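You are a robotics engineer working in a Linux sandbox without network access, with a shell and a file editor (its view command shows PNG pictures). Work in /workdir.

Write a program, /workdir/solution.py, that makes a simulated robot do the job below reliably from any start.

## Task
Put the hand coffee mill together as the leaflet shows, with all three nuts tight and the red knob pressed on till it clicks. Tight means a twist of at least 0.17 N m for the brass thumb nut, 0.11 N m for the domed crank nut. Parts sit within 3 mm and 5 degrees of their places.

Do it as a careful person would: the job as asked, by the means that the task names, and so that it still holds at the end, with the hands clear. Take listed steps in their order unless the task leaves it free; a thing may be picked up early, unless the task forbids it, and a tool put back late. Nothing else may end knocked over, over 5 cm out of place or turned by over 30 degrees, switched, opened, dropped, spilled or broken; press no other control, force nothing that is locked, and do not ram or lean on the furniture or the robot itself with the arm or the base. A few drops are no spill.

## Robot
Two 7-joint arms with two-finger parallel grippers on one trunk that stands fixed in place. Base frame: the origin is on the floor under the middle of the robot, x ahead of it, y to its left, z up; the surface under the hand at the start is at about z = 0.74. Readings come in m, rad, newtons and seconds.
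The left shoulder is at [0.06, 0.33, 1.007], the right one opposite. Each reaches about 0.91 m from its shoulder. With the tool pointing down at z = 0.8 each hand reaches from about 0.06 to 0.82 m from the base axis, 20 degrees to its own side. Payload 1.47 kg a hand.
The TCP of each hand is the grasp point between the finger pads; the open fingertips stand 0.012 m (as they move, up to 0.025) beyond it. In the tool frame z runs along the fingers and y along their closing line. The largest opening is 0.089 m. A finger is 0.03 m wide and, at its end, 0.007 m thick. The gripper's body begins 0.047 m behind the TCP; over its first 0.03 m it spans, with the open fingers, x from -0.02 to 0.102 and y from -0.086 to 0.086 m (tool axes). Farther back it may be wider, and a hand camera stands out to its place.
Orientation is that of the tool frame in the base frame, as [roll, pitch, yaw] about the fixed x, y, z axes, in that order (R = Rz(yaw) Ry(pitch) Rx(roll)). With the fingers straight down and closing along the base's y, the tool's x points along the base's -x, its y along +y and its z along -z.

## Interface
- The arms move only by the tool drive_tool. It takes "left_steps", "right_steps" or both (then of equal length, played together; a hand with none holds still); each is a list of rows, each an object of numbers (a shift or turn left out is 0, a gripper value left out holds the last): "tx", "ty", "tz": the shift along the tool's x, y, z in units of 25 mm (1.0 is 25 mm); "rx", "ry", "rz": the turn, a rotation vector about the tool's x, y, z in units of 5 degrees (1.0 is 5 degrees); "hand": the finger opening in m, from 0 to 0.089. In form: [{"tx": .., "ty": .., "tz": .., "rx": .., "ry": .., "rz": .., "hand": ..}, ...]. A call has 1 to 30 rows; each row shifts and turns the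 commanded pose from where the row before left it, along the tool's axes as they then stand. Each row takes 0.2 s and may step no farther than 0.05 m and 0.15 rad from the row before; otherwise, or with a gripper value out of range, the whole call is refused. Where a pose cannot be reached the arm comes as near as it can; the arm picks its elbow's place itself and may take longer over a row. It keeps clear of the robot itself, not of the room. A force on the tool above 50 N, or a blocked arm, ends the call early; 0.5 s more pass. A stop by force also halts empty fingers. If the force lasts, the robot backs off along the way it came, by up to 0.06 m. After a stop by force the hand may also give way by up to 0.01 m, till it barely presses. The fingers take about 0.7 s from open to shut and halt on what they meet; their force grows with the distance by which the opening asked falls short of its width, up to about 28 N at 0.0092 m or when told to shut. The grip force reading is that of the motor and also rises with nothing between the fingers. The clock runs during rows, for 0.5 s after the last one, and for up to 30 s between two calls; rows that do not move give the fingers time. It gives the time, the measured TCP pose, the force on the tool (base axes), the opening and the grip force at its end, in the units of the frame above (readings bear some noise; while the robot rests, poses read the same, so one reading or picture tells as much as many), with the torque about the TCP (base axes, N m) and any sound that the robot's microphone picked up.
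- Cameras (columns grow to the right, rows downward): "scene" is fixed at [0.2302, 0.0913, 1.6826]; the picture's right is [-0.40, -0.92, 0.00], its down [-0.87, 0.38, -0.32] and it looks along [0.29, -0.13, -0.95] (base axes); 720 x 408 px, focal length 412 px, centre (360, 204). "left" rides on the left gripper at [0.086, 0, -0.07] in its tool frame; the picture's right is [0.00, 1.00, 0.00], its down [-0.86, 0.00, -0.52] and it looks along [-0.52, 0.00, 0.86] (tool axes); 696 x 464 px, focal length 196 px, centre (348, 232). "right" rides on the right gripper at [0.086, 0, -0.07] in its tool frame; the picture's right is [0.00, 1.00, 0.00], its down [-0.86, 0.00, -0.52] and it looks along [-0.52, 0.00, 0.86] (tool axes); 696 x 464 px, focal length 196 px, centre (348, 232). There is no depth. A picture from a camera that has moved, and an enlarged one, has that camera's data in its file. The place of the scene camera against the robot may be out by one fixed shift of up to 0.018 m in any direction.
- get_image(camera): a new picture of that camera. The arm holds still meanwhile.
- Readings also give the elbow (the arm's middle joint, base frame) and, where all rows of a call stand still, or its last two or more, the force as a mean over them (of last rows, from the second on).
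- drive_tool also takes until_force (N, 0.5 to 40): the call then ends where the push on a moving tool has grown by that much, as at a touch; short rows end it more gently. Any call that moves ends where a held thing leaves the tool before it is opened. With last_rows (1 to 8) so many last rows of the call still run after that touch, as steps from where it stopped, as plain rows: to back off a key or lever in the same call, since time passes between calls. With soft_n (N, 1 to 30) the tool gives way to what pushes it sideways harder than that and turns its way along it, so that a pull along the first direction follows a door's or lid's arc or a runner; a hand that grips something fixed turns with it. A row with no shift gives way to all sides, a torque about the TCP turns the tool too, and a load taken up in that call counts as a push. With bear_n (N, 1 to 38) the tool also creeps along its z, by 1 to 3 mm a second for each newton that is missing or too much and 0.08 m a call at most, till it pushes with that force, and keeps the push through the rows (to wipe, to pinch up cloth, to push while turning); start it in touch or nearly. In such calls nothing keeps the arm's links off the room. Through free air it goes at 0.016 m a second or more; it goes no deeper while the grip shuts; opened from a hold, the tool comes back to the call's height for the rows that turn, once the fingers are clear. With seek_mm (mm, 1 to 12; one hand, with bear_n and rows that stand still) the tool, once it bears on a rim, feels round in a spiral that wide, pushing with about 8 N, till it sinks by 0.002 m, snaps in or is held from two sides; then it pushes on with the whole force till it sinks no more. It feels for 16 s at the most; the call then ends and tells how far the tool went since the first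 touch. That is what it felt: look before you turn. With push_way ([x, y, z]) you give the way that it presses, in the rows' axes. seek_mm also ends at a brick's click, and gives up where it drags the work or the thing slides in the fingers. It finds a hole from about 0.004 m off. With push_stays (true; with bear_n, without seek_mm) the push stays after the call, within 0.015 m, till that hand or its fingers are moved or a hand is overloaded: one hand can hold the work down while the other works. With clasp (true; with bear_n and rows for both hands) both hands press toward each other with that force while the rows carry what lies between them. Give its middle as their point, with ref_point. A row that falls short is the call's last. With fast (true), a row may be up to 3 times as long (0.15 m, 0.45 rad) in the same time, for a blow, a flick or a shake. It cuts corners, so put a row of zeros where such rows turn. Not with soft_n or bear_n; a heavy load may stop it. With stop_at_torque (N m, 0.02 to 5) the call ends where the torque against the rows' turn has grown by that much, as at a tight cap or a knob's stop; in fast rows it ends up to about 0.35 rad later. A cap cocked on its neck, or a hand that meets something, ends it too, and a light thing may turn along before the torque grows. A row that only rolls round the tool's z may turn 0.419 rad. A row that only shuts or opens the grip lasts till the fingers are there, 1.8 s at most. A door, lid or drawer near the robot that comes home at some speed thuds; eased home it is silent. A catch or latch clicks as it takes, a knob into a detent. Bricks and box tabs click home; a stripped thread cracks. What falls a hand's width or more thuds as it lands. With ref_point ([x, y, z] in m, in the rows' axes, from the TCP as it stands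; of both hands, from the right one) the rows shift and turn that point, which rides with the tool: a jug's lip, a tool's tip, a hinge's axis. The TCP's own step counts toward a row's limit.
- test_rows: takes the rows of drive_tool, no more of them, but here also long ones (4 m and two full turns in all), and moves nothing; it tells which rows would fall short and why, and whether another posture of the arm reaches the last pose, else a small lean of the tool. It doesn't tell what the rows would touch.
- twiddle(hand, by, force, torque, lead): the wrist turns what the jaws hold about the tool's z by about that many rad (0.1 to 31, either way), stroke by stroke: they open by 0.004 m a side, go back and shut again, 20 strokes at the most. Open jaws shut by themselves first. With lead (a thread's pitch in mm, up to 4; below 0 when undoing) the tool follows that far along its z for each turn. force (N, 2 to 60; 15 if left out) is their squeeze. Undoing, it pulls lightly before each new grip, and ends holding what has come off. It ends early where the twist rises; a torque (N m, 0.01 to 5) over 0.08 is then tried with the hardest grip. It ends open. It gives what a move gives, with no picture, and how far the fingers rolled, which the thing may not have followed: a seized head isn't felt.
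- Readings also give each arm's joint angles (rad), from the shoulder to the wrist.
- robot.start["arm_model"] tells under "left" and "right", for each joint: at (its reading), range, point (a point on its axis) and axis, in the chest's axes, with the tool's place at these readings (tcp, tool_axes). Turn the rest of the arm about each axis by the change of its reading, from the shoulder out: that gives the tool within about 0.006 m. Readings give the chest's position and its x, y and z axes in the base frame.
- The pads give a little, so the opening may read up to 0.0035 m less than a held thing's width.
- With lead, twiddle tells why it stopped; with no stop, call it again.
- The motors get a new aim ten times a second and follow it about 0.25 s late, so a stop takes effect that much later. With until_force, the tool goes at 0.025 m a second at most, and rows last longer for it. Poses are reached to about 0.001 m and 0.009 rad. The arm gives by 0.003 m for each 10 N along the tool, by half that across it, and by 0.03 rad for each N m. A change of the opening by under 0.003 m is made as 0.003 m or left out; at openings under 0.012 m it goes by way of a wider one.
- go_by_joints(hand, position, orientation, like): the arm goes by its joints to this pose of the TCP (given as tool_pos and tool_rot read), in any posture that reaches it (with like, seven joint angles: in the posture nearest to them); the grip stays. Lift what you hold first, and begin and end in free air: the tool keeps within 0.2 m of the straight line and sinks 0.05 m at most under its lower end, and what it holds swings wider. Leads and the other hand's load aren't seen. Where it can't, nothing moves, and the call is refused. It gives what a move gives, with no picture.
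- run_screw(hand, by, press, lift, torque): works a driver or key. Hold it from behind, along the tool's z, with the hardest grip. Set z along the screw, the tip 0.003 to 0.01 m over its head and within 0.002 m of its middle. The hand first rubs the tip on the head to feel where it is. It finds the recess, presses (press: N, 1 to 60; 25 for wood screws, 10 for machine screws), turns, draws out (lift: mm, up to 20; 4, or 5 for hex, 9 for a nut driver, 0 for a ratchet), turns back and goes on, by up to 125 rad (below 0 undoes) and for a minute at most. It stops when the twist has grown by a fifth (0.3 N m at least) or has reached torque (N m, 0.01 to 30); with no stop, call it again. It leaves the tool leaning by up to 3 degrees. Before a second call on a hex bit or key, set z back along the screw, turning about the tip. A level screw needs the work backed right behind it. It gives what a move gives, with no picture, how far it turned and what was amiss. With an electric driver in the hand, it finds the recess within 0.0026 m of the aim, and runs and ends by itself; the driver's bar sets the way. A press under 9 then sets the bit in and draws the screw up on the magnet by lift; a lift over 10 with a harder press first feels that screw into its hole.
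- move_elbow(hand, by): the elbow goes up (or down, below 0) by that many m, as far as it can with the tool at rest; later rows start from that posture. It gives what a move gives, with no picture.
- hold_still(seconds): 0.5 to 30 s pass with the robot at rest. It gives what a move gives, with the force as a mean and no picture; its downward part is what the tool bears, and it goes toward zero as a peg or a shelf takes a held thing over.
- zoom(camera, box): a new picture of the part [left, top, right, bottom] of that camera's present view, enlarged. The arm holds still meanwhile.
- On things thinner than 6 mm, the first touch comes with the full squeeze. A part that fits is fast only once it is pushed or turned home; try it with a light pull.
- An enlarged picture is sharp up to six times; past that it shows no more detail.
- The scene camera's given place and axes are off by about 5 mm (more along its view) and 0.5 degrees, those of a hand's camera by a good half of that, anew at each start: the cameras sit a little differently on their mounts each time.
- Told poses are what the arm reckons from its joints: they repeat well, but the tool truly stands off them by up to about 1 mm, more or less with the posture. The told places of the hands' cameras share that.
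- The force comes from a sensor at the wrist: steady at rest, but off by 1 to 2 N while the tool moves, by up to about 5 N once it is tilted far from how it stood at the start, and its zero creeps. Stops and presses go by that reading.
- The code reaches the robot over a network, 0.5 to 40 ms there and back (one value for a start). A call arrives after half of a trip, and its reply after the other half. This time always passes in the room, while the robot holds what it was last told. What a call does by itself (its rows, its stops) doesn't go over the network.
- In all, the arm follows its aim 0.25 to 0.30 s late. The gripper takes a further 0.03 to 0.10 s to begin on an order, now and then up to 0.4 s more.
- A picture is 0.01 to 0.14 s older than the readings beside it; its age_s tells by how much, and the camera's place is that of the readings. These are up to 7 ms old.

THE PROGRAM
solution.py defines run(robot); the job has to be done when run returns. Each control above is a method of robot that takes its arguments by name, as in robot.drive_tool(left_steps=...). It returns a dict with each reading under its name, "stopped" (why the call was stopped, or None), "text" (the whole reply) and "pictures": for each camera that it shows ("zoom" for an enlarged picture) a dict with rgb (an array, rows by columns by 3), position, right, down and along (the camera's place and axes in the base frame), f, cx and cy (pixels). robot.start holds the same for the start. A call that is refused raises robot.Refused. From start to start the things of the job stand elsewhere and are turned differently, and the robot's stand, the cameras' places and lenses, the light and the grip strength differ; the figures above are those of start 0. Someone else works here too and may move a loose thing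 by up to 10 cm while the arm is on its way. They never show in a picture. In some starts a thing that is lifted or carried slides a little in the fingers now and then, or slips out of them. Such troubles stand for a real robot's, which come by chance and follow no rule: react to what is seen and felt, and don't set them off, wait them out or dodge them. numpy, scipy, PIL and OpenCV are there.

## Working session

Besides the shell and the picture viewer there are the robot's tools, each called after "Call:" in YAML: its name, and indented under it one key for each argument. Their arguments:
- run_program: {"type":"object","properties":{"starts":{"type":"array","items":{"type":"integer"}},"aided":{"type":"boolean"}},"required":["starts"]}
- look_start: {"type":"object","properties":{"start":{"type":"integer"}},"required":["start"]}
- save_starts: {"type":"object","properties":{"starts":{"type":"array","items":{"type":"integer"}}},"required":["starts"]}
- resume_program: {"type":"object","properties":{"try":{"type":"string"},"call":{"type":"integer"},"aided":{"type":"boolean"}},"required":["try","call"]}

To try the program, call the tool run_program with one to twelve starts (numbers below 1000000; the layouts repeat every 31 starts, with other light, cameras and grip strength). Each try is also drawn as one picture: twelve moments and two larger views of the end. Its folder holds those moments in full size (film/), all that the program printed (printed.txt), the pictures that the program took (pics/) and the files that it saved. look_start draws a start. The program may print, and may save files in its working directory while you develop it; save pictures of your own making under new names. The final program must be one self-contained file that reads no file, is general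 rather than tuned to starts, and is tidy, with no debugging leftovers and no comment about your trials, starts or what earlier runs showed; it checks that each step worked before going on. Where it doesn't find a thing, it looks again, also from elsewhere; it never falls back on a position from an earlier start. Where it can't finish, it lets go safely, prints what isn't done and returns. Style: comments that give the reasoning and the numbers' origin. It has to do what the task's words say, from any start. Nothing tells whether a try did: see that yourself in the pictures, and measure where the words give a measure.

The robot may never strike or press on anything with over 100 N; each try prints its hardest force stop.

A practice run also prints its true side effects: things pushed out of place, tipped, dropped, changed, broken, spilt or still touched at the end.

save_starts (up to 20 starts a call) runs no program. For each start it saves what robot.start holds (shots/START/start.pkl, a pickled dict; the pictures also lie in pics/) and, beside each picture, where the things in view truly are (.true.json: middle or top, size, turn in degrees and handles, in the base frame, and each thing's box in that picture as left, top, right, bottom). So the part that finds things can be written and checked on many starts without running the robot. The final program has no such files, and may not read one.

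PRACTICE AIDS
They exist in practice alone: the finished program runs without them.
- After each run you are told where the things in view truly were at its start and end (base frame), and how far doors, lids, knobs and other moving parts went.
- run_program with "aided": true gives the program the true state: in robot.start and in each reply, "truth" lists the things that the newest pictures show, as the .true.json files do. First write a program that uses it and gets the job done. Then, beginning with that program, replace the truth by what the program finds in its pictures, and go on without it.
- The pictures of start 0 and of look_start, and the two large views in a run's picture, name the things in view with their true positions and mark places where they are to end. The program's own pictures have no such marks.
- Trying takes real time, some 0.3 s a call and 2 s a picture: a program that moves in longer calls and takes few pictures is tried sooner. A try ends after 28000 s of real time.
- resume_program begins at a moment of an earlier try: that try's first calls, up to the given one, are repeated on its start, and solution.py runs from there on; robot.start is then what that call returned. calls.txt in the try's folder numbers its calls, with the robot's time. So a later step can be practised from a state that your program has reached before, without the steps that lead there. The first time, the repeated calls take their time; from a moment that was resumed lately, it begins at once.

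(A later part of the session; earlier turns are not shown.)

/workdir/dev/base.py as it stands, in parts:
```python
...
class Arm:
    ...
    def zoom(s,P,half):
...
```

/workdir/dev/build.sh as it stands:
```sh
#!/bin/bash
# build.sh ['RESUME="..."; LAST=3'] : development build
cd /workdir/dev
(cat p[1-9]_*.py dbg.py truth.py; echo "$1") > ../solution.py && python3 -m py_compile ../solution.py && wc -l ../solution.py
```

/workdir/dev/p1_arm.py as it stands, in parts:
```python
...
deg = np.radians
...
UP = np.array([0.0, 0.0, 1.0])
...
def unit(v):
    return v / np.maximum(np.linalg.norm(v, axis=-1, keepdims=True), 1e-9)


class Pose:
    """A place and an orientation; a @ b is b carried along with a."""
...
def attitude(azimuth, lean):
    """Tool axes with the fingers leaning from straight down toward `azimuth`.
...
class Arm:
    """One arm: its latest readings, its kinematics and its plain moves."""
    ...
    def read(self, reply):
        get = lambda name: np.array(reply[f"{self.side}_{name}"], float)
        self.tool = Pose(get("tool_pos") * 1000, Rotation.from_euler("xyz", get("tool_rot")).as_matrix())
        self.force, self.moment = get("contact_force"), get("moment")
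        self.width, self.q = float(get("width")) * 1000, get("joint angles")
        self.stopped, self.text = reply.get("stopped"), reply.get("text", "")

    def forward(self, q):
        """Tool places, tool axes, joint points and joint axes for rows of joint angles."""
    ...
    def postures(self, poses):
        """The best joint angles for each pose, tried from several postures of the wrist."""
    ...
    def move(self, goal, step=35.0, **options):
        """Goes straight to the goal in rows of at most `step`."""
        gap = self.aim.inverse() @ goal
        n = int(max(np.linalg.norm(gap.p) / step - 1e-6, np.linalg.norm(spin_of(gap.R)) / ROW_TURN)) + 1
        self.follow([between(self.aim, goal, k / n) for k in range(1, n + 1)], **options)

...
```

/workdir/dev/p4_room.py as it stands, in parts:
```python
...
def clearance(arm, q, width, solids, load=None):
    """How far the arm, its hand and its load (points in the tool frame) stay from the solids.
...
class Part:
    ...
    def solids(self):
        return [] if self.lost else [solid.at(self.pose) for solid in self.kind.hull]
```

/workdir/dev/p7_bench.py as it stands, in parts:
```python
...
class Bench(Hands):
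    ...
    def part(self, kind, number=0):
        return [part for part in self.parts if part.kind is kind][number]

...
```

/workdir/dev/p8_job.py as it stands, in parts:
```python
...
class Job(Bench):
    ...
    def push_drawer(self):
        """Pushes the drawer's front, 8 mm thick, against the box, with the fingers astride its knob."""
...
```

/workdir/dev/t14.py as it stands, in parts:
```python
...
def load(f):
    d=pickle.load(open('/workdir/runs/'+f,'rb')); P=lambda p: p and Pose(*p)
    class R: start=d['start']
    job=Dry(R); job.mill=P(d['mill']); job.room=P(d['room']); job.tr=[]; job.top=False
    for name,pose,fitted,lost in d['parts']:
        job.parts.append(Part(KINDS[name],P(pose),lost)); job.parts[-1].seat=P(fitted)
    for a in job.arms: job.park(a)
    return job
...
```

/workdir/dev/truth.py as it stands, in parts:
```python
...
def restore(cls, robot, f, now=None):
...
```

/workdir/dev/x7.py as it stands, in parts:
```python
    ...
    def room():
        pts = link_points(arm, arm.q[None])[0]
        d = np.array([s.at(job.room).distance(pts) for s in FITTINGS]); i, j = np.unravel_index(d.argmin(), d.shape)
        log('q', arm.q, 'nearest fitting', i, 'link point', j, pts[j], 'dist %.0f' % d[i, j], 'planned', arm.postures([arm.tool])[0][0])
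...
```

View /tmp/m.png

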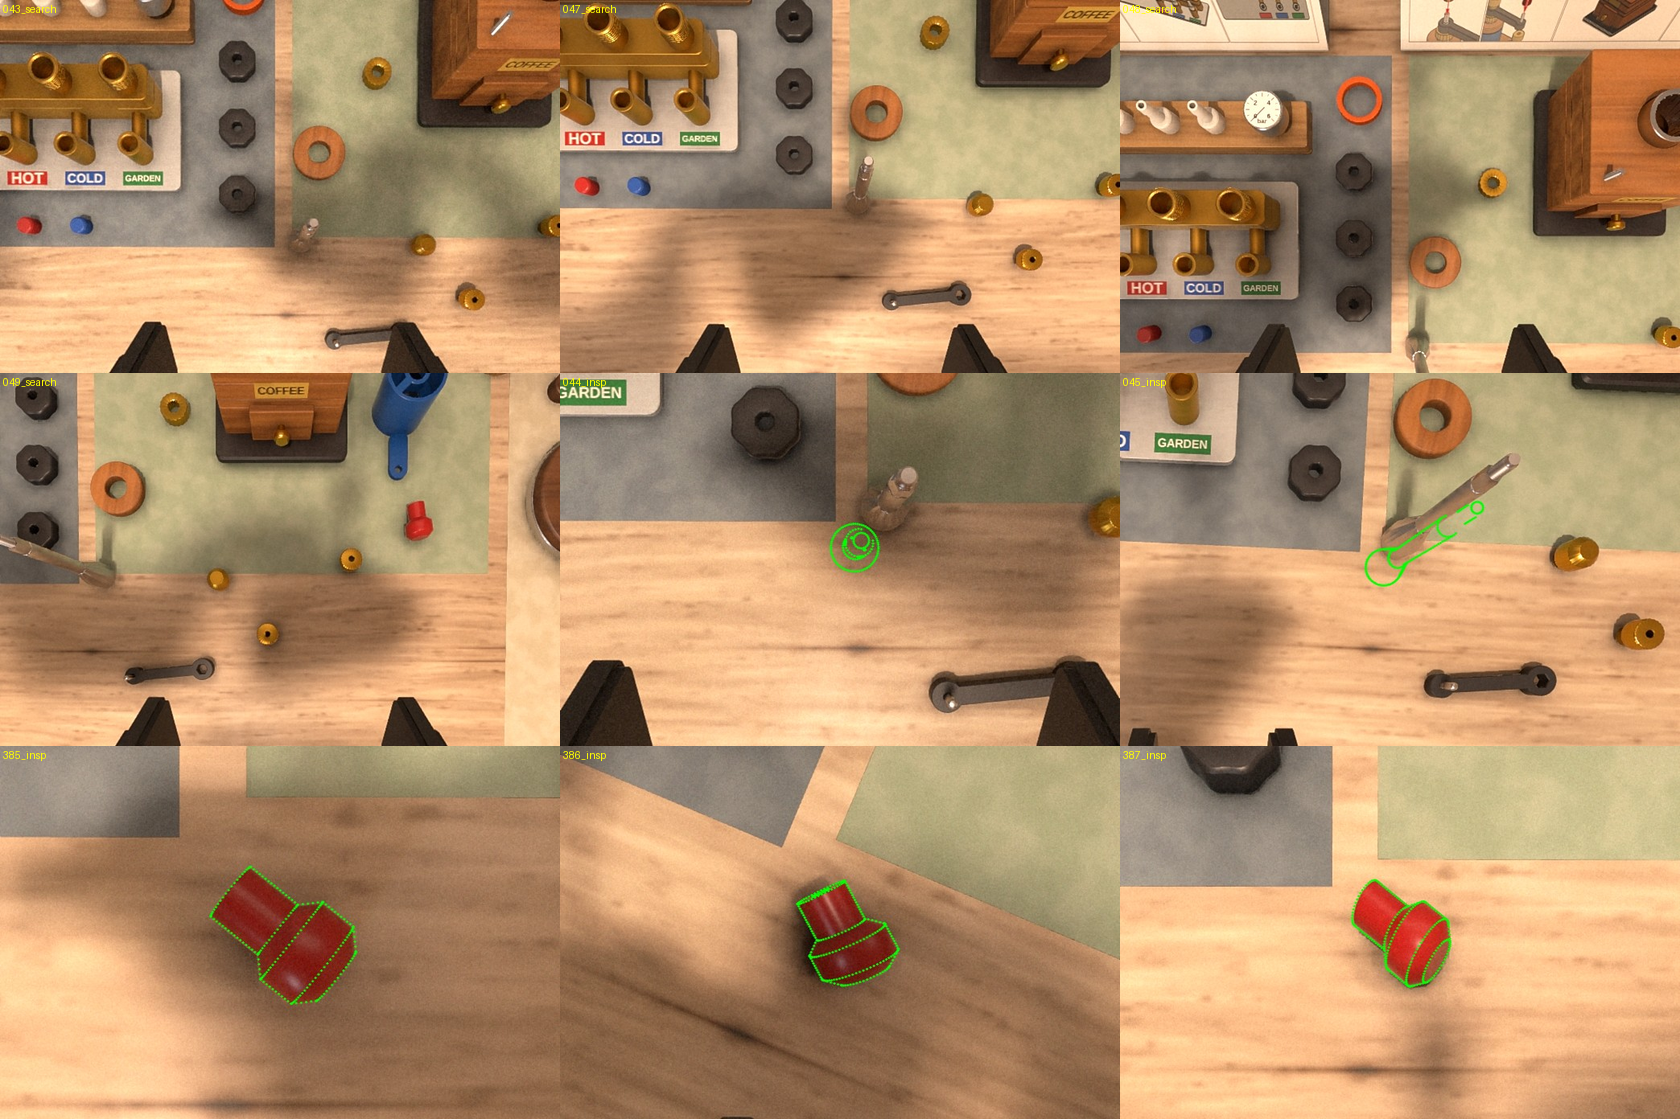

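```bash
cd /workdir/dev; cat > t21.py <<'EOF'
from t14 import *
job=load('053_start22/state_62.pkl'); arm=job.arms[1]
print(job.room.p,job.mill.p,np.degrees(job.room.yaw))
d=pickle.load(open('/workdir/runs/053_start22/state_62.pkl','rb')); print([a[3][0] for a in d['arms']])
print(arm.tool.p,arm.q)
goal=Pose([521,65,848],attitude(0,deg(30))); arm.width=88.7
q=arm.postures([goal])[0][0]; print(q)
Q=np.linspace(arm.q,q,21); p,R,_,_=arm.forward(Q)
sol=job.solids(arm,job.part(drawer))
print(np.c_[p,clearance(arm,Q,88.7,sol)])
EOF
python3 t21.py; grep -nE '^   #(1[5-9]|2[0-9]|3[0-9]) ' ../runs/053_start22/log.txt | grep ' r ' | cut -c1-120; grep -c . ../runs/053_start22/calls.txt; ls ../runs/053_start22/ ../runs/053_start22/film | head -50
```

```text
[668.97  65.22 740.  ] [668.84  64.88 740.  ] -0.07170127242065846
[array([531.6,  65.7, 783.9]), array([ 310., -400., 1070.])]
[ 310. -400. 1070.] [-0.18 -1.   -0.1   2.56 -0.02  1.33 -0.24]
[ 0.77  0.42  0.    1.96 -0.81  0.5   1.44]
[[ 310.   -400.   1070.     40.  ]
 [ 329.03 -399.87 1070.58   40.  ]
 [ 349.13 -397.42 1070.42   40.  ]
 [ 370.08 -392.45 1069.44   40.  ]
 [ 391.6  -384.79 1067.53   40.  ]
 [ 413.38 -374.29 1064.59   40.  ]
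 [ 435.09 -360.88 1060.52   40.  ]
 [ 456.36 -344.48 1055.21   40.  ]
 [ 476.81 -325.1  1048.57   40.  ]
 [ 496.02 -302.78 1040.52   39.48]
 [ 513.6  -277.65 1030.98   30.49]
 [ 529.12 -249.85 1019.89   39.84]
 [ 542.19 -219.62 1007.19   29.33]
 [ 552.44 -187.24  992.86   24.52]
 [ 559.5  -153.05  976.88   40.  ]
 [ 563.06 -117.45  959.26   40.  ]
 [ 562.86  -80.88  940.01   40.  ]
 [ 558.67  -43.82  919.19   40.  ]
 [ 550.35   -6.79  896.85   40.  ]
 [ 537.8    29.67  873.09   40.  ]
 [ 521.     65.    848.     40.  ]]
15:   #16 t24.4 r go_by 0  p[ 631.4   -4.7 1020.8] F[-0.2, 0.2, -0.2] M[-0.05, -0.04, 0.0] w88.5
18:   #18 t26.5 r go_by 0  p[ 600.4 -156.1  975.9] F[-0.2, 0.0, -0.3] M[-0.03, -0.04, 0.02] w88.5
19:   #20 t34.8 r go_by 0  p[340.1 -66.5 975.9] F[0.0, 0.1, 0.0] M[-0.04, 0.01, 0.02] w88.5
20:   #22 t43.7 r go_by 0  p[ 309.6 -400.2 1070.4] F[-0.1, 0.0, -0.3] M[-0.01, -0.03, 0.01] w88.5
783
../runs/053_start22/:
calls.txt
film
film.png
log.txt
ov
pics
printed.txt
solution.py
state_0.pkl
state_101.pkl
state_122.pkl
state_145.pkl
state_167.pkl
state_189.pkl
state_265.pkl
state_353.pkl
state_373.pkl
state_39.pkl
state_393.pkl
state_413.pkl
state_436.pkl
state_551.pkl
state_62.pkl
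state_69.pkl
state_697.pkl
state_76.pkl
state_771.pkl

../runs/053_start22/film:
00_0s.png
01_49s.png
02_110s.png
03_157s.png
04_240s.png
05_383s.png
06_527s.png
07_808s.png
08_946s.png
09_1118s.png
10_1380s.png
11_1599s.png
```

```bash
cd /workdir; cat > /tmp/x.py <<'EOF'

def run(robot):
    job, _ = restore(Job, robot, '/workdir/runs/053_start22/state_62.pkl')
    arm = job.arms[1]; job.busy = arm; arm.aim = arm.tool; job.arms[0].aim = job.arms[0].tool
    print('q0', arm.q, arm.tool.p, robot.start['right_elbow'])
    goal = Pose([521, 65, 848], attitude(0, deg(30)))
    q = arm.postures([goal])[0][0]; q0 = arm.q.copy(); print('q', q)
    Q = np.linspace(arm.q, q, 21)
    print(np.c_[arm.forward(Q)[0], clearance(arm, Q, arm.width, job.solids(arm))][6:15])
    r = robot.go_by_joints(hand='right', position=(goal.p / 1000).tolist(), like=q.tolist(), orientation=Rotation.from_matrix(goal.R).as_euler("xyz").tolist())
    print(r['text']); arm.read(r); print('share', (arm.q - q0) / (q - q0))
    cv2.imwrite('scene.png', robot.zoom(camera='scene', box=[300, 60, 620, 300])['pictures']['zoom']['rgb'][..., ::-1])
EOF
dev/build.sh "$(cat /tmp/x.py)"
```

```text
2234 ../solution.py
```

Call:
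resume_program:
  try: "053_start22"
  call: 64

```text
start 22: the program crashed; ended at 120 s after 1 calls; force stops 0; side effects: none; picture: runs/054_start22/film.png
truly, at the start (base frame, m): grounds drawer middle [0.629, 0.243, 0.759], turned 152.0 degrees; ring burr middle [0.585, -0.174, 0.752], turned 167.0 degrees; burr spindle middle [0.72, -0.121, 0.816], turned -75.0 degrees; bean hopper middle [0.461, -0.074, 0.765], turned 119.0 degrees; white bearing bush middle [0.647, -0.089, 0.751], turned -24.0 degrees; wooden hopper cover middle [0.742, 0.207, 0.745], turned -95.0 degrees; brass spacer collar middle [0.676, -0.201, 0.745], turned 34.0 degrees; crank arm middle [0.513, 0.175, 0.753], turned 50.0 degrees; brass thumb nut middle [0.593, -0.08, 0.749], turned 98.0 degrees; brass thumb nut middle [0.436, 0.162, 0.749], turned -25.0 degrees; domed crank nut middle [0.426, 0.044, 0.751], turned 18.0 degrees; red crank knob middle [0.817, -0.201, 0.754], turned -134.0 degrees; black handwheel middle [0.498, 0.348, 0.746], turned -90.0 degrees; black handwheel middle [0.574, 0.348, 0.746], turned -90.0 degrees; coffee mill box middle [0.66, 0.065, 0.791], turned -90.0 degrees; black handwheel middle [0.65, 0.348, 0.746], turned -90.0 degrees
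truly, at the end (base frame, m): grounds drawer middle [0.618, 0.066, 0.771], turned -90.0 degrees; ring burr middle [0.585, -0.174, 0.752], turned 167.0 degrees; burr spindle middle [0.72, -0.121, 0.816], turned -75.0 degrees; bean hopper middle [0.461, -0.074, 0.765], turned 119.0 degrees; white bearing bush middle [0.647, -0.089, 0.751], turned -24.0 degrees; wooden hopper cover middle [0.742, 0.207, 0.745], turned -95.0 degrees; brass spacer collar middle [0.676, -0.201, 0.745], turned 34.0 degrees; crank arm middle [0.513, 0.175, 0.753], turned 50.0 degrees; brass thumb nut middle [0.593, -0.08, 0.749], turned 98.0 degrees; brass thumb nut middle [0.436, 0.162, 0.749], turned -25.0 degrees; domed crank nut middle [0.426, 0.044, 0.751], turned 18.0 degrees; red crank knob middle [0.817, -0.201, 0.754], turned -134.0 degrees; white stone filter middle [0.403, -0.432, 0.757], turned -90.0 degrees; steel knurled nut middle [0.403, -0.498, 0.749], turned -90.0 degrees; coffee carafe middle [0.488, -0.432, 0.776], turned -90.0 degrees; peg block middle [0.293, -0.577, 0.756], turned -90.0 degrees
q0 [-0.18 -1.   -0.1   2.56 -0.02  1.32 -0.24] [ 310.1 -399.8 1070.2] [-0.156, -0.2969, 1.209]
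q [ 0.77  0.42  0.    1.96 -0.81  0.5   1.44]
[[ 435.24 -360.51 1061.02   40.  ]
 [ 456.5  -344.08 1055.71   40.  ]
 [ 476.92 -324.67 1049.07   40.  ]
 [ 496.11 -302.34 1041.01   39.85]
 [ 513.66 -277.19 1031.45   30.94]
 [ 529.15 -249.39 1020.33   40.  ]
 [ 542.2  -219.17 1007.6    29.32]
 [ 552.42 -186.82  993.23   24.73]
 [ 559.46 -152.67  977.21   40.  ]]
Traceback (most recent call last):
  File "solution.py", line 2232, in run
    r = robot.go_by_joints(hand='right', position=(goal.p / 1000).tolist(), like=q.tolist(), orientation=Rotation.from_matrix(goal.R).as_euler("xyz").tolist())
Refused: it found no way there; nothing moved
```

```bash
cd /workdir; cat > /tmp/x.py <<'EOF'

def run(robot):
    job, _ = restore(Job, robot, '/workdir/runs/053_start22/state_62.pkl')
    arm = job.arms[1]; job.busy = arm; arm.aim = arm.tool; job.arms[0].aim = job.arms[0].tool
    q0 = arm.q.copy(); print('q0', q0)
    sw = Arm.swing
    def swing(a, goal, q):
        print('swing', a.side, goal.p, q); sw(a, goal, q); print('  got', a.q)
    Arm.swing = swing
    try: job.push_drawer()
    except Trouble as e: print(e)
    print(arm.text)
EOF
dev/build.sh "$(cat /tmp/x.py)"
```

```text
2234 ../solution.py
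```

Call:
resume_program:
  try: "053_start22"
  call: 64

```text
start 22: the program ran to its end; ended at 137 s after 7 calls; force stops 0; side effects: none; picture: runs/055_start22/film.png
truly, at the start (base frame, m): grounds drawer middle [0.629, 0.243, 0.759], turned 152.0 degrees; ring burr middle [0.585, -0.174, 0.752], turned 167.0 degrees; burr spindle middle [0.72, -0.121, 0.816], turned -75.0 degrees; bean hopper middle [0.461, -0.074, 0.765], turned 119.0 degrees; white bearing bush middle [0.647, -0.089, 0.751], turned -24.0 degrees; wooden hopper cover middle [0.742, 0.207, 0.745], turned -95.0 degrees; brass spacer collar middle [0.676, -0.201, 0.745], turned 34.0 degrees; crank arm middle [0.513, 0.175, 0.753], turned 50.0 degrees; brass thumb nut middle [0.593, -0.08, 0.749], turned 98.0 degrees; brass thumb nut middle [0.436, 0.162, 0.749], turned -25.0 degrees; domed crank nut middle [0.426, 0.044, 0.751], turned 18.0 degrees; red crank knob middle [0.817, -0.201, 0.754], turned -134.0 degrees; black handwheel middle [0.498, 0.348, 0.746], turned -90.0 degrees; black handwheel middle [0.574, 0.348, 0.746], turned -90.0 degrees; coffee mill box middle [0.66, 0.065, 0.791], turned -90.0 degrees; black handwheel middle [0.65, 0.348, 0.746], turned -90.0 degrees
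truly, at the end (base frame, m): grounds drawer middle [0.637, 0.066, 0.771], turned -90.0 degrees; ring burr middle [0.585, -0.174, 0.752], turned 167.0 degrees; burr spindle middle [0.72, -0.121, 0.816], turned -75.0 degrees; bean hopper middle [0.461, -0.074, 0.765], turned 119.0 degrees; white bearing bush middle [0.647, -0.089, 0.751], turned -24.0 degrees; wooden hopper cover middle [0.742, 0.207, 0.745], turned -95.0 degrees; brass spacer collar middle [0.676, -0.201, 0.745], turned 34.0 degrees; crank arm middle [0.513, 0.175, 0.753], turned 50.0 degrees; brass thumb nut middle [0.593, -0.08, 0.749], turned 98.0 degrees; brass thumb nut middle [0.436, 0.162, 0.749], turned -25.0 degrees; domed crank nut middle [0.426, 0.044, 0.751], turned 18.0 degrees; red crank knob middle [0.817, -0.201, 0.754], turned -134.0 degrees; coffee mill box middle [0.66, 0.065, 0.791], turned -90.0 degrees; spindle rest middle [0.72, -0.121, 0.753], turned -75.0 degrees; black handwheel middle [0.574, 0.348, 0.746], turned -90.0 degrees; black handwheel middle [0.498, 0.348, 0.746], turned -90.0 degrees
q0 [-0.18 -1.   -0.1   2.56 -0.02  1.32 -0.24]
swing right [520.77  65.35 847.77] [ 0.77  0.42 -0.    1.96 -0.81  0.5   1.44]
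  got [ 0.78  0.42  0.    1.96 -0.8   0.51  1.44]
clock: 136.5
left_tool_pos: [0.3101, 0.4001, 1.0701]
left_tool_rot: [3.14, -0.26, 0.003]
left_contact_force: [-0.1, -0.1, -0.2]
left_moment: [0.01, -0.04, 0.0]
left_width: 0.0747
left_gripper_force: 0.1
left_joint angles: [-0.176, -1.0, -0.103, 2.559, -0.024, 1.326, -0.236]
left_elbow: [-0.1559, 0.297, 1.2089]
right_tool_pos: [0.5522, 0.0647, 0.8777]
right_tool_rot: [3.14, -0.52, -0.002]
right_contact_force: [0.2, 0.1, -0.4]
right_moment: [-0.03, -0.01, 0.02]
right_width: 0.0345
right_gripper_force: 0.0
right_joint angles: [0.712, 0.429, 0.035, 1.869, -0.717, 0.564, 1.306]
right_elbow: [0.1868, -0.2181, 1.2521]
right joints allow a turn about the tool's z of: [2.793, -4.538]
chest position: [-0.0001, -0.0001, 1.0069]
chest axes: [[1.0, 0.0, 0.0], [0.0, 1.0, 0.0], [0.0, 0.0, 1.0]]
```

```bash
cd /workdir; grep -c REFUSED runs/05[123]_*/log.txt | grep -v ':0'; grep -h 'BAD POST' runs/05[123]_*/log.txt | head -5; cat > /tmp/x.py <<'EOF'

def run(robot):
    arm = Arm(robot, 'right', robot.start); home, qh = arm.tool, arm.q.copy()
    def go(goal, q):
        t0 = robot.hold_still(seconds=0.5)['clock']; q0 = arm.q.copy()
        p = arm.forward(np.linspace(q0, q, 41))[0]; line = np.linspace(p[0], p[-1], 41); u = unit(p[-1] - p[0]); d = p - p[0]
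        info = 'dq %.2f wide %.0f perp %.0f' % (np.abs(q - q0).max(), np.linalg.norm(p - line, axis=1).max(), np.linalg.norm(d - np.outer(d @ u, u), axis=1).max())
        try:
            r = robot.go_by_joints(hand='right', position=(goal.p / 1000).tolist(), like=q.tolist(), orientation=Rotation.from_matrix(goal.R).as_euler("xyz").tolist())
            arm.read(r); print(goal.p.round(), info, 'dt %.1f' % (r['clock'] - t0), 'off', np.abs(arm.q - q).max().round(2), r['stopped'] and r['stopped'][:30]); return True
        except robot.Refused as e: print(goal.p.round(), info, 'REFUSED')
    for y, z in [(65, 848)] * 3 + [(65.3, 848), (64, 849), (40, 848), (20, 848), (0, 848), (-40, 848), (90, 848), (120, 848), (65, 900), (65, 950), (65, 1000), (120, 1000)]:
        goal = Pose([521, y, z], attitude(0, deg(30))); q = arm.postures([goal])[0][0]
        if go(goal, q):
            up = Pose([450, -100, 1120], attitude(0, deg(30))); arm.aim = arm.tool; arm.move(arm.aim + 100 * UP); arm.swing(up, arm.postures([up])[0][0]); arm.swing(home, qh)
EOF
dev/build.sh "$(cat /tmp/x.py)"
```

```text
runs/051_start157/log.txt:2
runs/051_start158/log.txt:9
runs/051_start159/log.txt:2
runs/051_start162/log.txt:1
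runs/051_start165/log.txt:1
runs/051_start166/log.txt:1
runs/052_start189/log.txt:1
runs/052_start191/log.txt:1
runs/052_start193/log.txt:1
runs/052_start194/log.txt:1
runs/052_start195/log.txt:1
runs/052_start197/log.txt:1
runs/052_start198/log.txt:1
runs/052_start199/log.txt:1
runs/053_start17/log.txt:1
runs/053_start18/log.txt:1
runs/053_start19/log.txt:1
runs/053_start20/log.txt:1
runs/053_start21/log.txt:2
runs/053_start23/log.txt:1
runs/053_start25/log.txt:1
runs/053_start26/log.txt:1
runs/053_start27/log.txt:2
2237 ../solution.py
```

Call:
resume_program:
  try: "053_start22"
  call: 64

```text
start 22: the program crashed; ended at 225 s after 41 calls; force stops 0; side effects: none; picture: runs/056_start22/film.png
truly, at the start (base frame, m): grounds drawer middle [0.629, 0.243, 0.759], turned 152.0 degrees; ring burr middle [0.585, -0.174, 0.752], turned 167.0 degrees; burr spindle middle [0.72, -0.121, 0.816], turned -75.0 degrees; bean hopper middle [0.461, -0.074, 0.765], turned 119.0 degrees; white bearing bush middle [0.647, -0.089, 0.751], turned -24.0 degrees; wooden hopper cover middle [0.742, 0.207, 0.745], turned -95.0 degrees; brass spacer collar middle [0.676, -0.201, 0.745], turned 34.0 degrees; crank arm middle [0.513, 0.175, 0.753], turned 50.0 degrees; brass thumb nut middle [0.593, -0.08, 0.749], turned 98.0 degrees; brass thumb nut middle [0.436, 0.162, 0.749], turned -25.0 degrees; domed crank nut middle [0.426, 0.044, 0.751], turned 18.0 degrees; red crank knob middle [0.817, -0.201, 0.754], turned -134.0 degrees; black handwheel middle [0.498, 0.348, 0.746], turned -90.0 degrees; black handwheel middle [0.574, 0.348, 0.746], turned -90.0 degrees; coffee mill box middle [0.66, 0.065, 0.791], turned -90.0 degrees; black handwheel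 middle [0.65, 0.348, 0.746], turned -90.0 degrees
truly, at the end (base frame, m): grounds drawer middle [0.618, 0.066, 0.771], turned -90.0 degrees; ring burr middle [0.585, -0.174, 0.752], turned 167.0 degrees; burr spindle middle [0.72, -0.121, 0.816], turned -75.0 degrees; bean hopper middle [0.461, -0.074, 0.765], turned 119.0 degrees; white bearing bush middle [0.647, -0.089, 0.751], turned -24.0 degrees; wooden hopper cover middle [0.742, 0.207, 0.745], turned -95.0 degrees; brass spacer collar middle [0.676, -0.201, 0.745], turned 34.0 degrees; crank arm middle [0.513, 0.175, 0.753], turned 50.0 degrees; brass thumb nut middle [0.593, -0.08, 0.749], turned 98.0 degrees; brass thumb nut middle [0.436, 0.162, 0.749], turned -25.0 degrees; domed crank nut middle [0.426, 0.044, 0.751], turned 18.0 degrees; red crank knob middle [0.817, -0.201, 0.754], turned -134.0 degrees; black handwheel middle [0.498, 0.348, 0.746], turned -90.0 degrees; blue index cap middle [0.462, 0.528, 0.747], turned -90.0 degrees; red index cap middle [0.462, 0.588, 0.747], turned -90.0 degrees; black handwheel middle [0.574, 0.348, 0.746], turned -90.0 degrees
[521.  65. 848.] dq 1.95 wide 140 perp 126 dt 3.7 off 2.1 None
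[521.  65. 848.] dq 1.95 wide 140 perp 126 dt 3.8 off 2.1 None
[521.  65. 848.] dq 1.95 wide 140 perp 126 dt 3.6 off 2.1 None
[521.  65. 848.] dq 1.95 wide 141 perp 126 dt 4.3 off 2.11 None
[521.  64. 849.] dq 1.95 wide 140 perp 126 dt 3.7 off 2.12 None
[521.  40. 848.] dq 1.97 wide 132 perp 119 dt 3.5 off 2.14 None
[521.  20. 848.] dq 1.99 wide 126 perp 113 dt 3.9 off 2.23 None
Traceback (most recent call last):
  File "solution.py", line 2237, in run
    up = Pose([450, -100, 1120], attitude(0, deg(30))); arm.aim = arm.tool; arm.move(arm.aim + 100 * UP); arm.swing(up, arm.postures([up])[0][0]); arm.swing(home, qh)
                                                                                                          ~~~~~~~~~^^^^^^^^^^^^^^^^^^^^^^^^^^^^^^
  File "solution.py", line 257, in swing
    return self.swing(goal, q)
           ~~~~~~~~~~^^^^^^^^^
  File "solution.py", line 256, in swing
    self.swing(Pose(p[k], R[k]), angles[k])
    ~~~~~~~~~~^^^^^^^^^^^^^^^^^^^^^^^^^^^^^
  File "solution.py", line 273, in swing
    self.follow([*map(Pose, p[1:-1], R[1:-1]), goal])
    ~~~~~~~~~~~^^^^^^^^^^^^^^^^^^^^^^^^^^^^^^^^^^^^^^
  File "solution.py", line 234, in follow
    self.drive(poses[i:i + 30], **options)
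    ~~~~~~~~~~^^^^^^^^^^^^^^^^^^^^^^^^^^^^
  File "solution.py", line 207, in drive
    self.read(self.robot.drive_tool(**{self.side + "_steps": rows}, **options))
              ~~~~~~~~~~~~~~~~~~~~~^^^^^^^^^^^^^^^^^^^^^^^^^^^^^^^^^^^^^^^^^^^
Refused: row 1 steps farther than a row can; nothing moved
```

```bash
cd /workdir; grep -h -B2 -A1 REFUSED runs/053_start{17,18,21,27}/log.txt runs/051_start158/log.txt | cut -c1-110 | head -50; sed -i "s|arm = Arm(robot, 'right', robot.start); home|arm = restore(Job, robot, '/workdir/runs/053_start22/state_62.pkl')[0].arms[1]; arm.aim = arm.tool; home|" /tmp/x.py
dev/build.sh "$(cat /tmp/x.py)"
```

```text
   #558 t1089.1 r drive 5  p[437.   85.9 830.5] F[-0.6, 0.4, 0.7] M[-0.06, -0.09, 0.05] w27.5
gauge knob [-0.42  0.03 -1.46] [ -0.   -14.34   0.  ] sup [0.7  0.79 0.78 0.8 ] SLID
REFUSED it found no way there; nothing moved
   #560 t1096.0 r drive 20  p[ 614.7 -102.8 1119.9] F[-0.1, -3.6, -0.6] M[0.22, -0.05, 0.5] w27.5
--
   #535 t990.0 r drive 5  p[ 546.4 -178.4  830.1] F[-0.2, -0.2, -0.1] M[0.03, -0.02, 0.01] w28.1
gauge knob [-0.48  0.04 -0.7 ] [0. 0. 0.] sup [0.78 0.76 0.76 0.65] 
REFUSED it found no way there; nothing moved
   #537 t997.1 r drive 22  p[ 674.9 -128.2 1056.1] F[0.2, 0.4, 0.1] M[-0.04, 0.04, -0.06] w28.1
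--
   #120 t236.9 r drive 5  p[ 420.4 -305.8  842.7] F[-0.5, -0.2, -1.0] M[0.05, -0.06, -0.05] w43.6
gauge ring burr [ 0.59  0.11 -0.56] [ 0. -0.  0.] sup [0.77 0.78 0.81 0.72] 
REFUSED it found no way there; nothing moved
   #122 t244.6 r drive 29  p[ 608.1 -120.7  937.2] F[-0.2, -0.3, -1.1] M[0.01, -0.03, 0.04] w43.6
--
   #1252 t3278.9 l drive 5  p[400.7  64.5 829.7] F[0.6, 0.7, -1.3] M[-0.1, 0.05, 0.0] w27.6
gauge knob [-0.45 -0.02 -0.37] [ 0. -0.  0.] sup [0.86 0.87 0.73 0.87] 
REFUSED it found no way there; nothing moved
   #1254 t3287.2 l drive 20  p[ 626.1 -162.5 1055.6] F[4.4, -0.4, -1.7] M[-0.01, -0.04, -0.03] w27.6
--
   #63 t116.9 l drive 5  p[523.7  25.7 834.7] F[-0.1, -0.4, -0.9] M[0.09, -0.02, 0.01] w24.8
gauge thumb nut [-0.01  0.01  0.14] [-0. -0. -0.] sup [0.84 0.77 0.78 0.77] 
REFUSED it found no way there; nothing moved
   #65 t124.7 l drive 30  p[393.3 -56.  824.1] F[-0.1, -0.4, -0.8] M[0.06, 0.01, -0.02] w24.8
--
   #589 t1122.4 r drive 5  p[ 470.  -273.5  829.8] F[0.2, -0.3, -0.1] M[0.05, 0.04, -0.01] w27.6
gauge knob [ 0.01  0.04 -0.26] [ 0. -0. -0.] sup [0.82 0.84 0.72 0.72] 
REFUSED it found no way there; nothing moved
   #591 t1127.3 r drive 16  p[ 644.6 -128.6  998.7] F[-0.4, -0.3, 0.0] M[0.03, 0.01, 0.03] w27.6
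--
   #121 t241.8 r go_by 0  p[187.2 109.1 912. ] F[0.3, 0.5, 0.4] M[-0.05, 0.02, 0.0] w88.3
   #122 t244.3 r go_by 0  p[ 204.2 -129.6  864.3] F[0.6, -0.6, 0.3] M[0.09, 0.07, 0.03] w88.3
REFUSED it found no way there; nothing moved
   #124 t249.0 r drive 21  p[111.6 167.1 909.4] F[0.6, 0.3, 0.3] M[-0.01, 0.07, 0.05] w88.3 right hand out of 
--
   #135 t263.4 r go_by 0  p[191.1 108.7 914. ] F[0.9, 0.2, 0.2] M[0.01, 0.09, 0.07] w88.3
   #136 t265.9 r go_by 0  p[ 204.6 -129.2  864.2] F[0.7, -0.6, 0.5] M[0.08, 0.1, 0.05] w88.3
REFUSED it found no way there; nothing moved
   #138 t270.6 r drive 21  p[112.5 166.9 908.9] F[0.3, 0.2, 0.2] M[0.01, 0.04, 0.03] w88.3 right hand out of r
--
   T white bearing bush [328.   2. 811.] 157.0 [24. 24. 23.]
gauge bush [ 0.07  0.06 -0.78] [-0. -0. -0.] sup [0.94 0.9  0.88 0.94] 
REFUSED it found no way there; nothing moved
   #165 t335.3 r drive 30  p[416.5 -86.6 839.4] F[-0.6, -0.5, -0.8] M[0.05, 0.01, 0.0] w23.7
--
   T brass spacer collar [672. 266. 805.] 8.0 [32. 32. 10.]
gauge collar [ 0.47 -0.05 -0.64] [0. 0. 0.] sup [0.6  0.6  0.63 0.6 ] 
REFUSED it found no way there; nothing moved
   #183 t371.7 l drive 25  p[496.1 200.1 875.5] F[0.1, 0.0, -0.9] M[-0.04, -0.02, 0.01] w30.8
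--
2237 ../solution.py
```

Call:
resume_program:
  try: "053_start22"
  call: 64

```text
start 22: the program ran to its end; ended at 264 s after 75 calls; force stops 1, the hardest at 50 N; side effects: none; picture: runs/057_start22/film.png
truly, at the start (base frame, m): grounds drawer middle [0.629, 0.243, 0.759], turned 152.0 degrees; ring burr middle [0.585, -0.174, 0.752], turned 167.0 degrees; burr spindle middle [0.72, -0.121, 0.816], turned -75.0 degrees; bean hopper middle [0.461, -0.074, 0.765], turned 119.0 degrees; white bearing bush middle [0.647, -0.089, 0.751], turned -24.0 degrees; wooden hopper cover middle [0.742, 0.207, 0.745], turned -95.0 degrees; brass spacer collar middle [0.676, -0.201, 0.745], turned 34.0 degrees; crank arm middle [0.513, 0.175, 0.753], turned 50.0 degrees; brass thumb nut middle [0.593, -0.08, 0.749], turned 98.0 degrees; brass thumb nut middle [0.436, 0.162, 0.749], turned -25.0 degrees; domed crank nut middle [0.426, 0.044, 0.751], turned 18.0 degrees; red crank knob middle [0.817, -0.201, 0.754], turned -134.0 degrees; black handwheel middle [0.498, 0.348, 0.746], turned -90.0 degrees; black handwheel middle [0.574, 0.348, 0.746], turned -90.0 degrees; coffee mill box middle [0.66, 0.065, 0.791], turned -90.0 degrees; black handwheel middle [0.65, 0.348, 0.746], turned -90.0 degrees
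truly, at the end (base frame, m): grounds drawer middle [0.618, 0.066, 0.771], turned -90.0 degrees; ring burr middle [0.585, -0.174, 0.752], turned 167.0 degrees; burr spindle middle [0.72, -0.121, 0.816], turned -75.0 degrees; bean hopper middle [0.461, -0.074, 0.765], turned 119.0 degrees; white bearing bush middle [0.647, -0.089, 0.751], turned -24.0 degrees; wooden hopper cover middle [0.742, 0.207, 0.745], turned -95.0 degrees; brass spacer collar middle [0.676, -0.201, 0.745], turned 34.0 degrees; crank arm middle [0.513, 0.175, 0.753], turned 50.0 degrees; brass thumb nut middle [0.593, -0.08, 0.749], turned 98.0 degrees; brass thumb nut middle [0.436, 0.162, 0.749], turned -25.0 degrees; domed crank nut middle [0.426, 0.044, 0.751], turned 18.0 degrees; red crank knob middle [0.817, -0.201, 0.754], turned -134.0 degrees; white stone filter middle [0.403, -0.432, 0.757], turned -90.0 degrees; steel knurled nut middle [0.403, -0.498, 0.749], turned -90.0 degrees; coffee carafe middle [0.488, -0.432, 0.776], turned -90.0 degrees; peg block middle [0.293, -0.577, 0.756], turned -90.0 degrees
[521.  65. 848.] dq 1.68 wide 164 perp 145 dt 3.5 off 0.0 None
[521.  65. 848.] dq 1.67 wide 165 perp 145 dt 2.6 off 0.01 None
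[521.  65. 848.] dq 1.67 wide 164 perp 145 dt 3.4 off 0.01 None
[521.  65. 848.] dq 1.68 wide 164 perp 145 dt 3.5 off 0.01 None
[521.  64. 849.] dq 1.68 wide 165 perp 145 dt 2.7 off 0.01 None
[521.  40. 848.] dq 1.67 wide 158 perp 140 dt 3.4 off 0.0 None
[521.  20. 848.] dq 1.67 wide 155 perp 136 dt 2.7 off 0.01 None
[521.   0. 848.] dq 1.67 wide 150 perp 133 dt 3.0 off 0.02 None
[521. -40. 848.] dq 1.53 wide 93 perp 91 dt 2.0 off 0.52 stopped (right hand): the forc
[521.  90. 848.] dq 1.67 wide 171 perp 151 dt 3.5 off 0.01 None
[521. 120. 848.] dq 1.66 wide 179 perp 159 dt 3.4 off 0.0 None
[521.  65. 900.] dq 1.55 wide 150 perp 131 dt 3.4 off 0.01 None
[521.  65. 950.] dq 1.44 wide 138 perp 121 dt 3.2 off 0.02 None
[ 521.   65. 1000.] dq 1.36 wide 129 perp 113 dt 3.1 off 0.02 None
[ 521.  120. 1000.] dq 1.40 wide 149 perp 132 dt 3.1 off 0.02 None
```

```bash
cd /workdir; cat > /tmp/x.py <<'EOF'

def run(robot):
    arm = restore(Job, robot, '/workdir/runs/053_start22/state_62.pkl')[0].arms[1]; arm.aim = arm.tool; home, qh = arm.tool, arm.q.copy()
    def go(q):
        p, R, _, _ = arm.forward(q[None]); goal = Pose(p[0], R[0]); q0 = arm.q.copy()
        kw = dict(hand='right', position=(goal.p / 1000).tolist(), like=q.tolist(), orientation=Rotation.from_matrix(goal.R).as_euler("xyz").tolist())
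        t0 = robot.hold_still(seconds=0.5)['clock']
        try:
            r = robot.go_by_joints(**kw); arm.read(r)
            return '%.2f:%.1f%s%s' % (np.abs(q - q0).max(), r['clock'] - t0, '!' * bool(r['stopped']), '?' * int(np.abs(arm.q - q).max() > 0.1))
        except robot.Refused as e: return 'REFUSED'
    for y, z in ((65, 950),):
        goal = Pose([521, y, z], attitude(0, deg(30))); q = arm.postures([goal])[0][0]
        for n in (1, 1, 1, 2, 2, 2, 3, 3, 4, 4, 6):
            Q = np.linspace(qh, q, n + 1)
            print(n, *[go(x) for x in Q[1:]], '|', *[go(x) for x in Q[-2::-1]])
    a = Pose([450, -100, 1000], attitude(0, deg(30))); qa = arm.postures([a])[0][0]; go(qa)
    for j in (0, 1, 3, 6):
        for d in (0.3, 0.6, 0.9) + (1.5, 2.2) * (j == 6):
            q = qa.copy(); q[j] -= d * (0.6 if j in (1, 3) else 1); print('joint', j, *[go(x) for x in (q, qa, q, qa)])
EOF
dev/build.sh "$(cat /tmp/x.py)"
```

```text
2242 ../solution.py
```

Call:
resume_program:
  try: "053_start22"
  call: 64

```text
start 22: the program ran to its end; ended at 445 s after 230 calls; force stops 0; side effects: none; picture: runs/058_start22/film.png
truly, at the start (base frame, m): grounds drawer middle [0.629, 0.243, 0.759], turned 152.0 degrees; ring burr middle [0.585, -0.174, 0.752], turned 167.0 degrees; burr spindle middle [0.72, -0.121, 0.816], turned -75.0 degrees; bean hopper middle [0.461, -0.074, 0.765], turned 119.0 degrees; white bearing bush middle [0.647, -0.089, 0.751], turned -24.0 degrees; wooden hopper cover middle [0.742, 0.207, 0.745], turned -95.0 degrees; brass spacer collar middle [0.676, -0.201, 0.745], turned 34.0 degrees; crank arm middle [0.513, 0.175, 0.753], turned 50.0 degrees; brass thumb nut middle [0.593, -0.08, 0.749],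 turned 98.0 degrees; brass thumb nut middle [0.436, 0.162, 0.749], turned -25.0 degrees; domed crank nut middle [0.426, 0.044, 0.751], turned 18.0 degrees; red crank knob middle [0.817, -0.201, 0.754], turned -134.0 degrees; black handwheel middle [0.498, 0.348, 0.746], turned -90.0 degrees; black handwheel middle [0.574, 0.348, 0.746], turned -90.0 degrees; coffee mill box middle [0.66, 0.065, 0.791], turned -90.0 degrees; black handwheel middle [0.65, 0.348, 0.746], turned -90.0 degrees
truly, at the end (base frame, m): grounds drawer middle [0.618, 0.066, 0.771], turned -90.0 degrees; ring burr middle [0.585, -0.174, 0.752], turned 167.0 degrees; burr spindle middle [0.72, -0.121, 0.816], turned -75.0 degrees; bean hopper middle [0.461, -0.074, 0.765], turned 119.0 degrees; white bearing bush middle [0.647, -0.089, 0.751], turned -24.0 degrees; wooden hopper cover middle [0.742, 0.207, 0.745], turned -95.0 degrees; brass spacer collar middle [0.676, -0.201, 0.745], turned 34.0 degrees; crank arm middle [0.513, 0.175, 0.753], turned 50.0 degrees; brass thumb nut middle [0.593, -0.08, 0.749], turned 98.0 degrees; brass thumb nut middle [0.436, 0.162, 0.749], turned -25.0 degrees; domed crank nut middle [0.426, 0.044, 0.751], turned 18.0 degrees; red crank knob middle [0.817, -0.201, 0.754], turned -134.0 degrees; drip tower stand middle [0.533, -0.295, 0.854], turned -90.0 degrees; coffee mill box middle [0.66, 0.065, 0.791], turned -90.0 degrees; spindle rest middle [0.72, -0.121, 0.753], turned -75.0 degrees; black handwheel middle [0.498, 0.348, 0.746], turned -90.0 degrees
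1 1.45:3.3 | 1.45:3.2
1 1.45:3.2 | 1.45:2.4
1 1.45:2.4 | 1.46:3.2
2 0.72:1.6 0.73:2.4 | 0.73:2.4 0.72:1.5
2 0.72:1.6 0.73:2.4 | 0.73:2.4 0.73:1.7
2 0.72:2.4 0.74:1.6 | 0.73:2.4 0.72:1.6
3 0.48:2.1 0.49:1.5 0.49:2.1 | 0.49:1.3 0.48:2.1 0.48:1.5
3 0.48:2.1 0.49:1.5 0.48:2.1 | 0.49:1.3 0.47:2.2 0.48:2.1
4 0.36:2.0 0.37:1.3 0.37:2.0 0.36:1.2 | 0.36:2.0 0.37:1.2 0.36:2.0 0.36:1.2
4 0.36:1.3 0.36:1.2 0.37:2.0 0.36:1.2 | 0.37:2.0 0.37:2.0 0.36:1.2 0.36:1.2
6 0.24:1.9 0.25:1.1 0.25:1.2 0.25:1.1 0.24:1.1? 0.29:1.1 | 0.24:1.8 0.24:1.0 0.23:1.0 0.24:1.0 0.24:1.1 0.24:1.8
joint 0 0.26:1.3 0.32:1.2 0.27:1.9 0.32:1.9
joint 0 0.57:2.2 0.61:2.2 0.56:1.5 0.61:1.4
joint 0 0.87:2.5 0.91:2.5 0.87:2.6 0.90:2.6
joint 1 0.18:1.0 0.18:1.0 0.18:0.9 0.18:1.1
joint 1 0.36:2.0 0.36:1.2 0.36:1.2 0.36:1.2
joint 1 0.54:1.4 0.54:2.2 0.54:1.6 0.54:1.6
joint 3 0.19:1.0 0.18:1.0 0.19:1.2 0.18:1.0
joint 3 0.36:1.4 0.36:1.2 0.37:1.9 0.36:2.0
joint 3 0.54:2.2 0.54:2.2 0.55:1.3 0.55:1.4
joint 6 0.30:1.1 0.30:1.1 0.29:1.1 0.31:1.0
joint 6 0.59:1.5 0.60:1.4 0.58:1.4 0.61:1.4
joint 6 0.88:1.8 0.89:1.8 0.89:1.8 0.88:1.8
joint 6 1.49:2.4 1.50:2.5 1.49:2.5 1.50:2.5
joint 6 2.18:3.3 2.20:3.2 2.18:3.2 2.19:3.3
```

```bash
cd /workdir; cat > /tmp/x.py <<'EOF'

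def run(robot):
    print(robot.start['text'])
EOF
dev/build.sh "$(cat /tmp/x.py)"; sed -n '62,66p' runs/053_start22/calls.txt
```

```text
2225 ../solution.py
62 115.2 s drive_tool
63 116.6 s go_by_joints
64 120.0 s go_by_joints
65 122.1 s go_by_joints
66 125.1 s drive_tool
```

Call:
resume_program:
  try: "053_start22"
  call: 65

```text
start 22: the program ran to its end; ended at 123 s after 0 calls; force stops 0; side effects: none; picture: runs/059_start22/film.png
truly, at the start (base frame, m): grounds drawer middle [0.629, 0.243, 0.759], turned 152.0 degrees; ring burr middle [0.585, -0.174, 0.752], turned 167.0 degrees; burr spindle middle [0.72, -0.121, 0.816], turned -75.0 degrees; bean hopper middle [0.461, -0.074, 0.765], turned 119.0 degrees; white bearing bush middle [0.647, -0.089, 0.751], turned -24.0 degrees; wooden hopper cover middle [0.742, 0.207, 0.745], turned -95.0 degrees; brass spacer collar middle [0.676, -0.201, 0.745], turned 34.0 degrees; crank arm middle [0.513, 0.175, 0.753], turned 50.0 degrees; brass thumb nut middle [0.593, -0.08, 0.749], turned 98.0 degrees; brass thumb nut middle [0.436, 0.162, 0.749], turned -25.0 degrees; domed crank nut middle [0.426, 0.044, 0.751], turned 18.0 degrees; red crank knob middle [0.817, -0.201, 0.754], turned -134.0 degrees; black handwheel middle [0.498, 0.348, 0.746], turned -90.0 degrees; black handwheel middle [0.574, 0.348, 0.746], turned -90.0 degrees; coffee mill box middle [0.66, 0.065, 0.791], turned -90.0 degrees; black handwheel middle [0.65, 0.348, 0.746], turned -90.0 degrees
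truly, at the end (base frame, m): grounds drawer middle [0.618, 0.066, 0.771], turned -90.0 degrees; ring burr middle [0.585, -0.174, 0.752], turned 167.0 degrees; burr spindle middle [0.72, -0.121, 0.816], turned -75.0 degrees; bean hopper middle [0.461, -0.074, 0.765], turned 119.0 degrees; white bearing bush middle [0.647, -0.089, 0.751], turned -24.0 degrees; wooden hopper cover middle [0.742, 0.207, 0.745], turned -95.0 degrees; brass spacer collar middle [0.676, -0.201, 0.745], turned 34.0 degrees; crank arm middle [0.513, 0.175, 0.753], turned 50.0 degrees; brass thumb nut middle [0.593, -0.08, 0.749], turned 98.0 degrees; brass thumb nut middle [0.436, 0.162, 0.749], turned -25.0 degrees; domed crank nut middle [0.426, 0.044, 0.751], turned 18.0 degrees; red crank knob middle [0.817, -0.201, 0.754], turned -134.0 degrees; coffee mill box middle [0.66, 0.065, 0.791], turned -90.0 degrees; spindle rest middle [0.72, -0.121, 0.753], turned -75.0 degrees; black handwheel middle [0.498, 0.348, 0.746], turned -90.0 degrees; black handwheel middle [0.574, 0.348, 0.746], turned -90.0 degrees
clock: 123.0
left_tool_pos: [0.3103, 0.4001, 1.0702]
left_tool_rot: [3.141, -0.26, 0.003]
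left_contact_force: [-0.3, -0.5, -0.4]
left_moment: [0.07, -0.06, 0.02]
left_width: 0.0753
left_gripper_force: 0.0
left_joint angles: [-0.175, -0.998, -0.101, 2.559, -0.024, 1.326, -0.236]
left_elbow: [-0.1559, 0.297, 1.2089]
right_tool_pos: [0.5205, 0.0664, 0.8475]
right_tool_rot: [3.14, -0.529, -0.007]
right_contact_force: [-0.5, 0.2, -0.1]
right_moment: [-0.05, -0.05, 0.02]
right_width: 0.0885
right_gripper_force: 0.0
right_joint angles: [0.789, 0.424, -0.016, 1.962, -0.81, 0.504, 1.454]
right_elbow: [0.179, -0.2109, 1.252]
chest position: [-0.0001, -0.0, 1.0069]
chest axes: [[1.0, 0.0001, 0.0], [-0.0001, 1.0, -0.0001], [0.0, 0.0001, 1.0]]
```

```bash
cd /workdir; cat > /tmp/x.py <<'EOF'

def run(robot):
    arm = restore(Job, robot, '/workdir/runs/053_start22/state_62.pkl')[0].arms[1]; arm.aim = arm.tool; home, qh = arm.tool, arm.q.copy()
    last = [robot.start['clock']]
    def go(q):
        p, R, _, _ = arm.forward(q[None]); goal = Pose(p[0], R[0]); q0 = arm.q.copy()
        kw = dict(hand='right', position=(goal.p / 1000).tolist(), like=q.tolist(), orientation=Rotation.from_matrix(goal.R).as_euler("xyz").tolist())
        try:
            r = robot.go_by_joints(**kw); arm.read(r); dt = r['clock'] - last[0]; last[0] = r['clock']
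            return ('%.1f' % dt) + ('STOP %s' % arm.tool.p if r['stopped'] else '') + (' OFF%s' % (arm.q - q) if np.abs(arm.q - q).max() > 0.06 else '')
        except robot.Refused as e: return 'REFUSED'
    goal = Pose([521, 65, 848], attitude(0, deg(30))); q = arm.postures([goal])[0][0]
    qm = arm.postures([Pose([521, 30, 950], attitude(0, deg(30)))])[0][0]
    print('long', *[go(x) for x in [q, qh] * 30])
    go(qm)
    print('short', *[go(x) for x in [q, qm] * 30])
EOF
dev/build.sh "$(cat /tmp/x.py)"
```

```text
2238 ../solution.py
```

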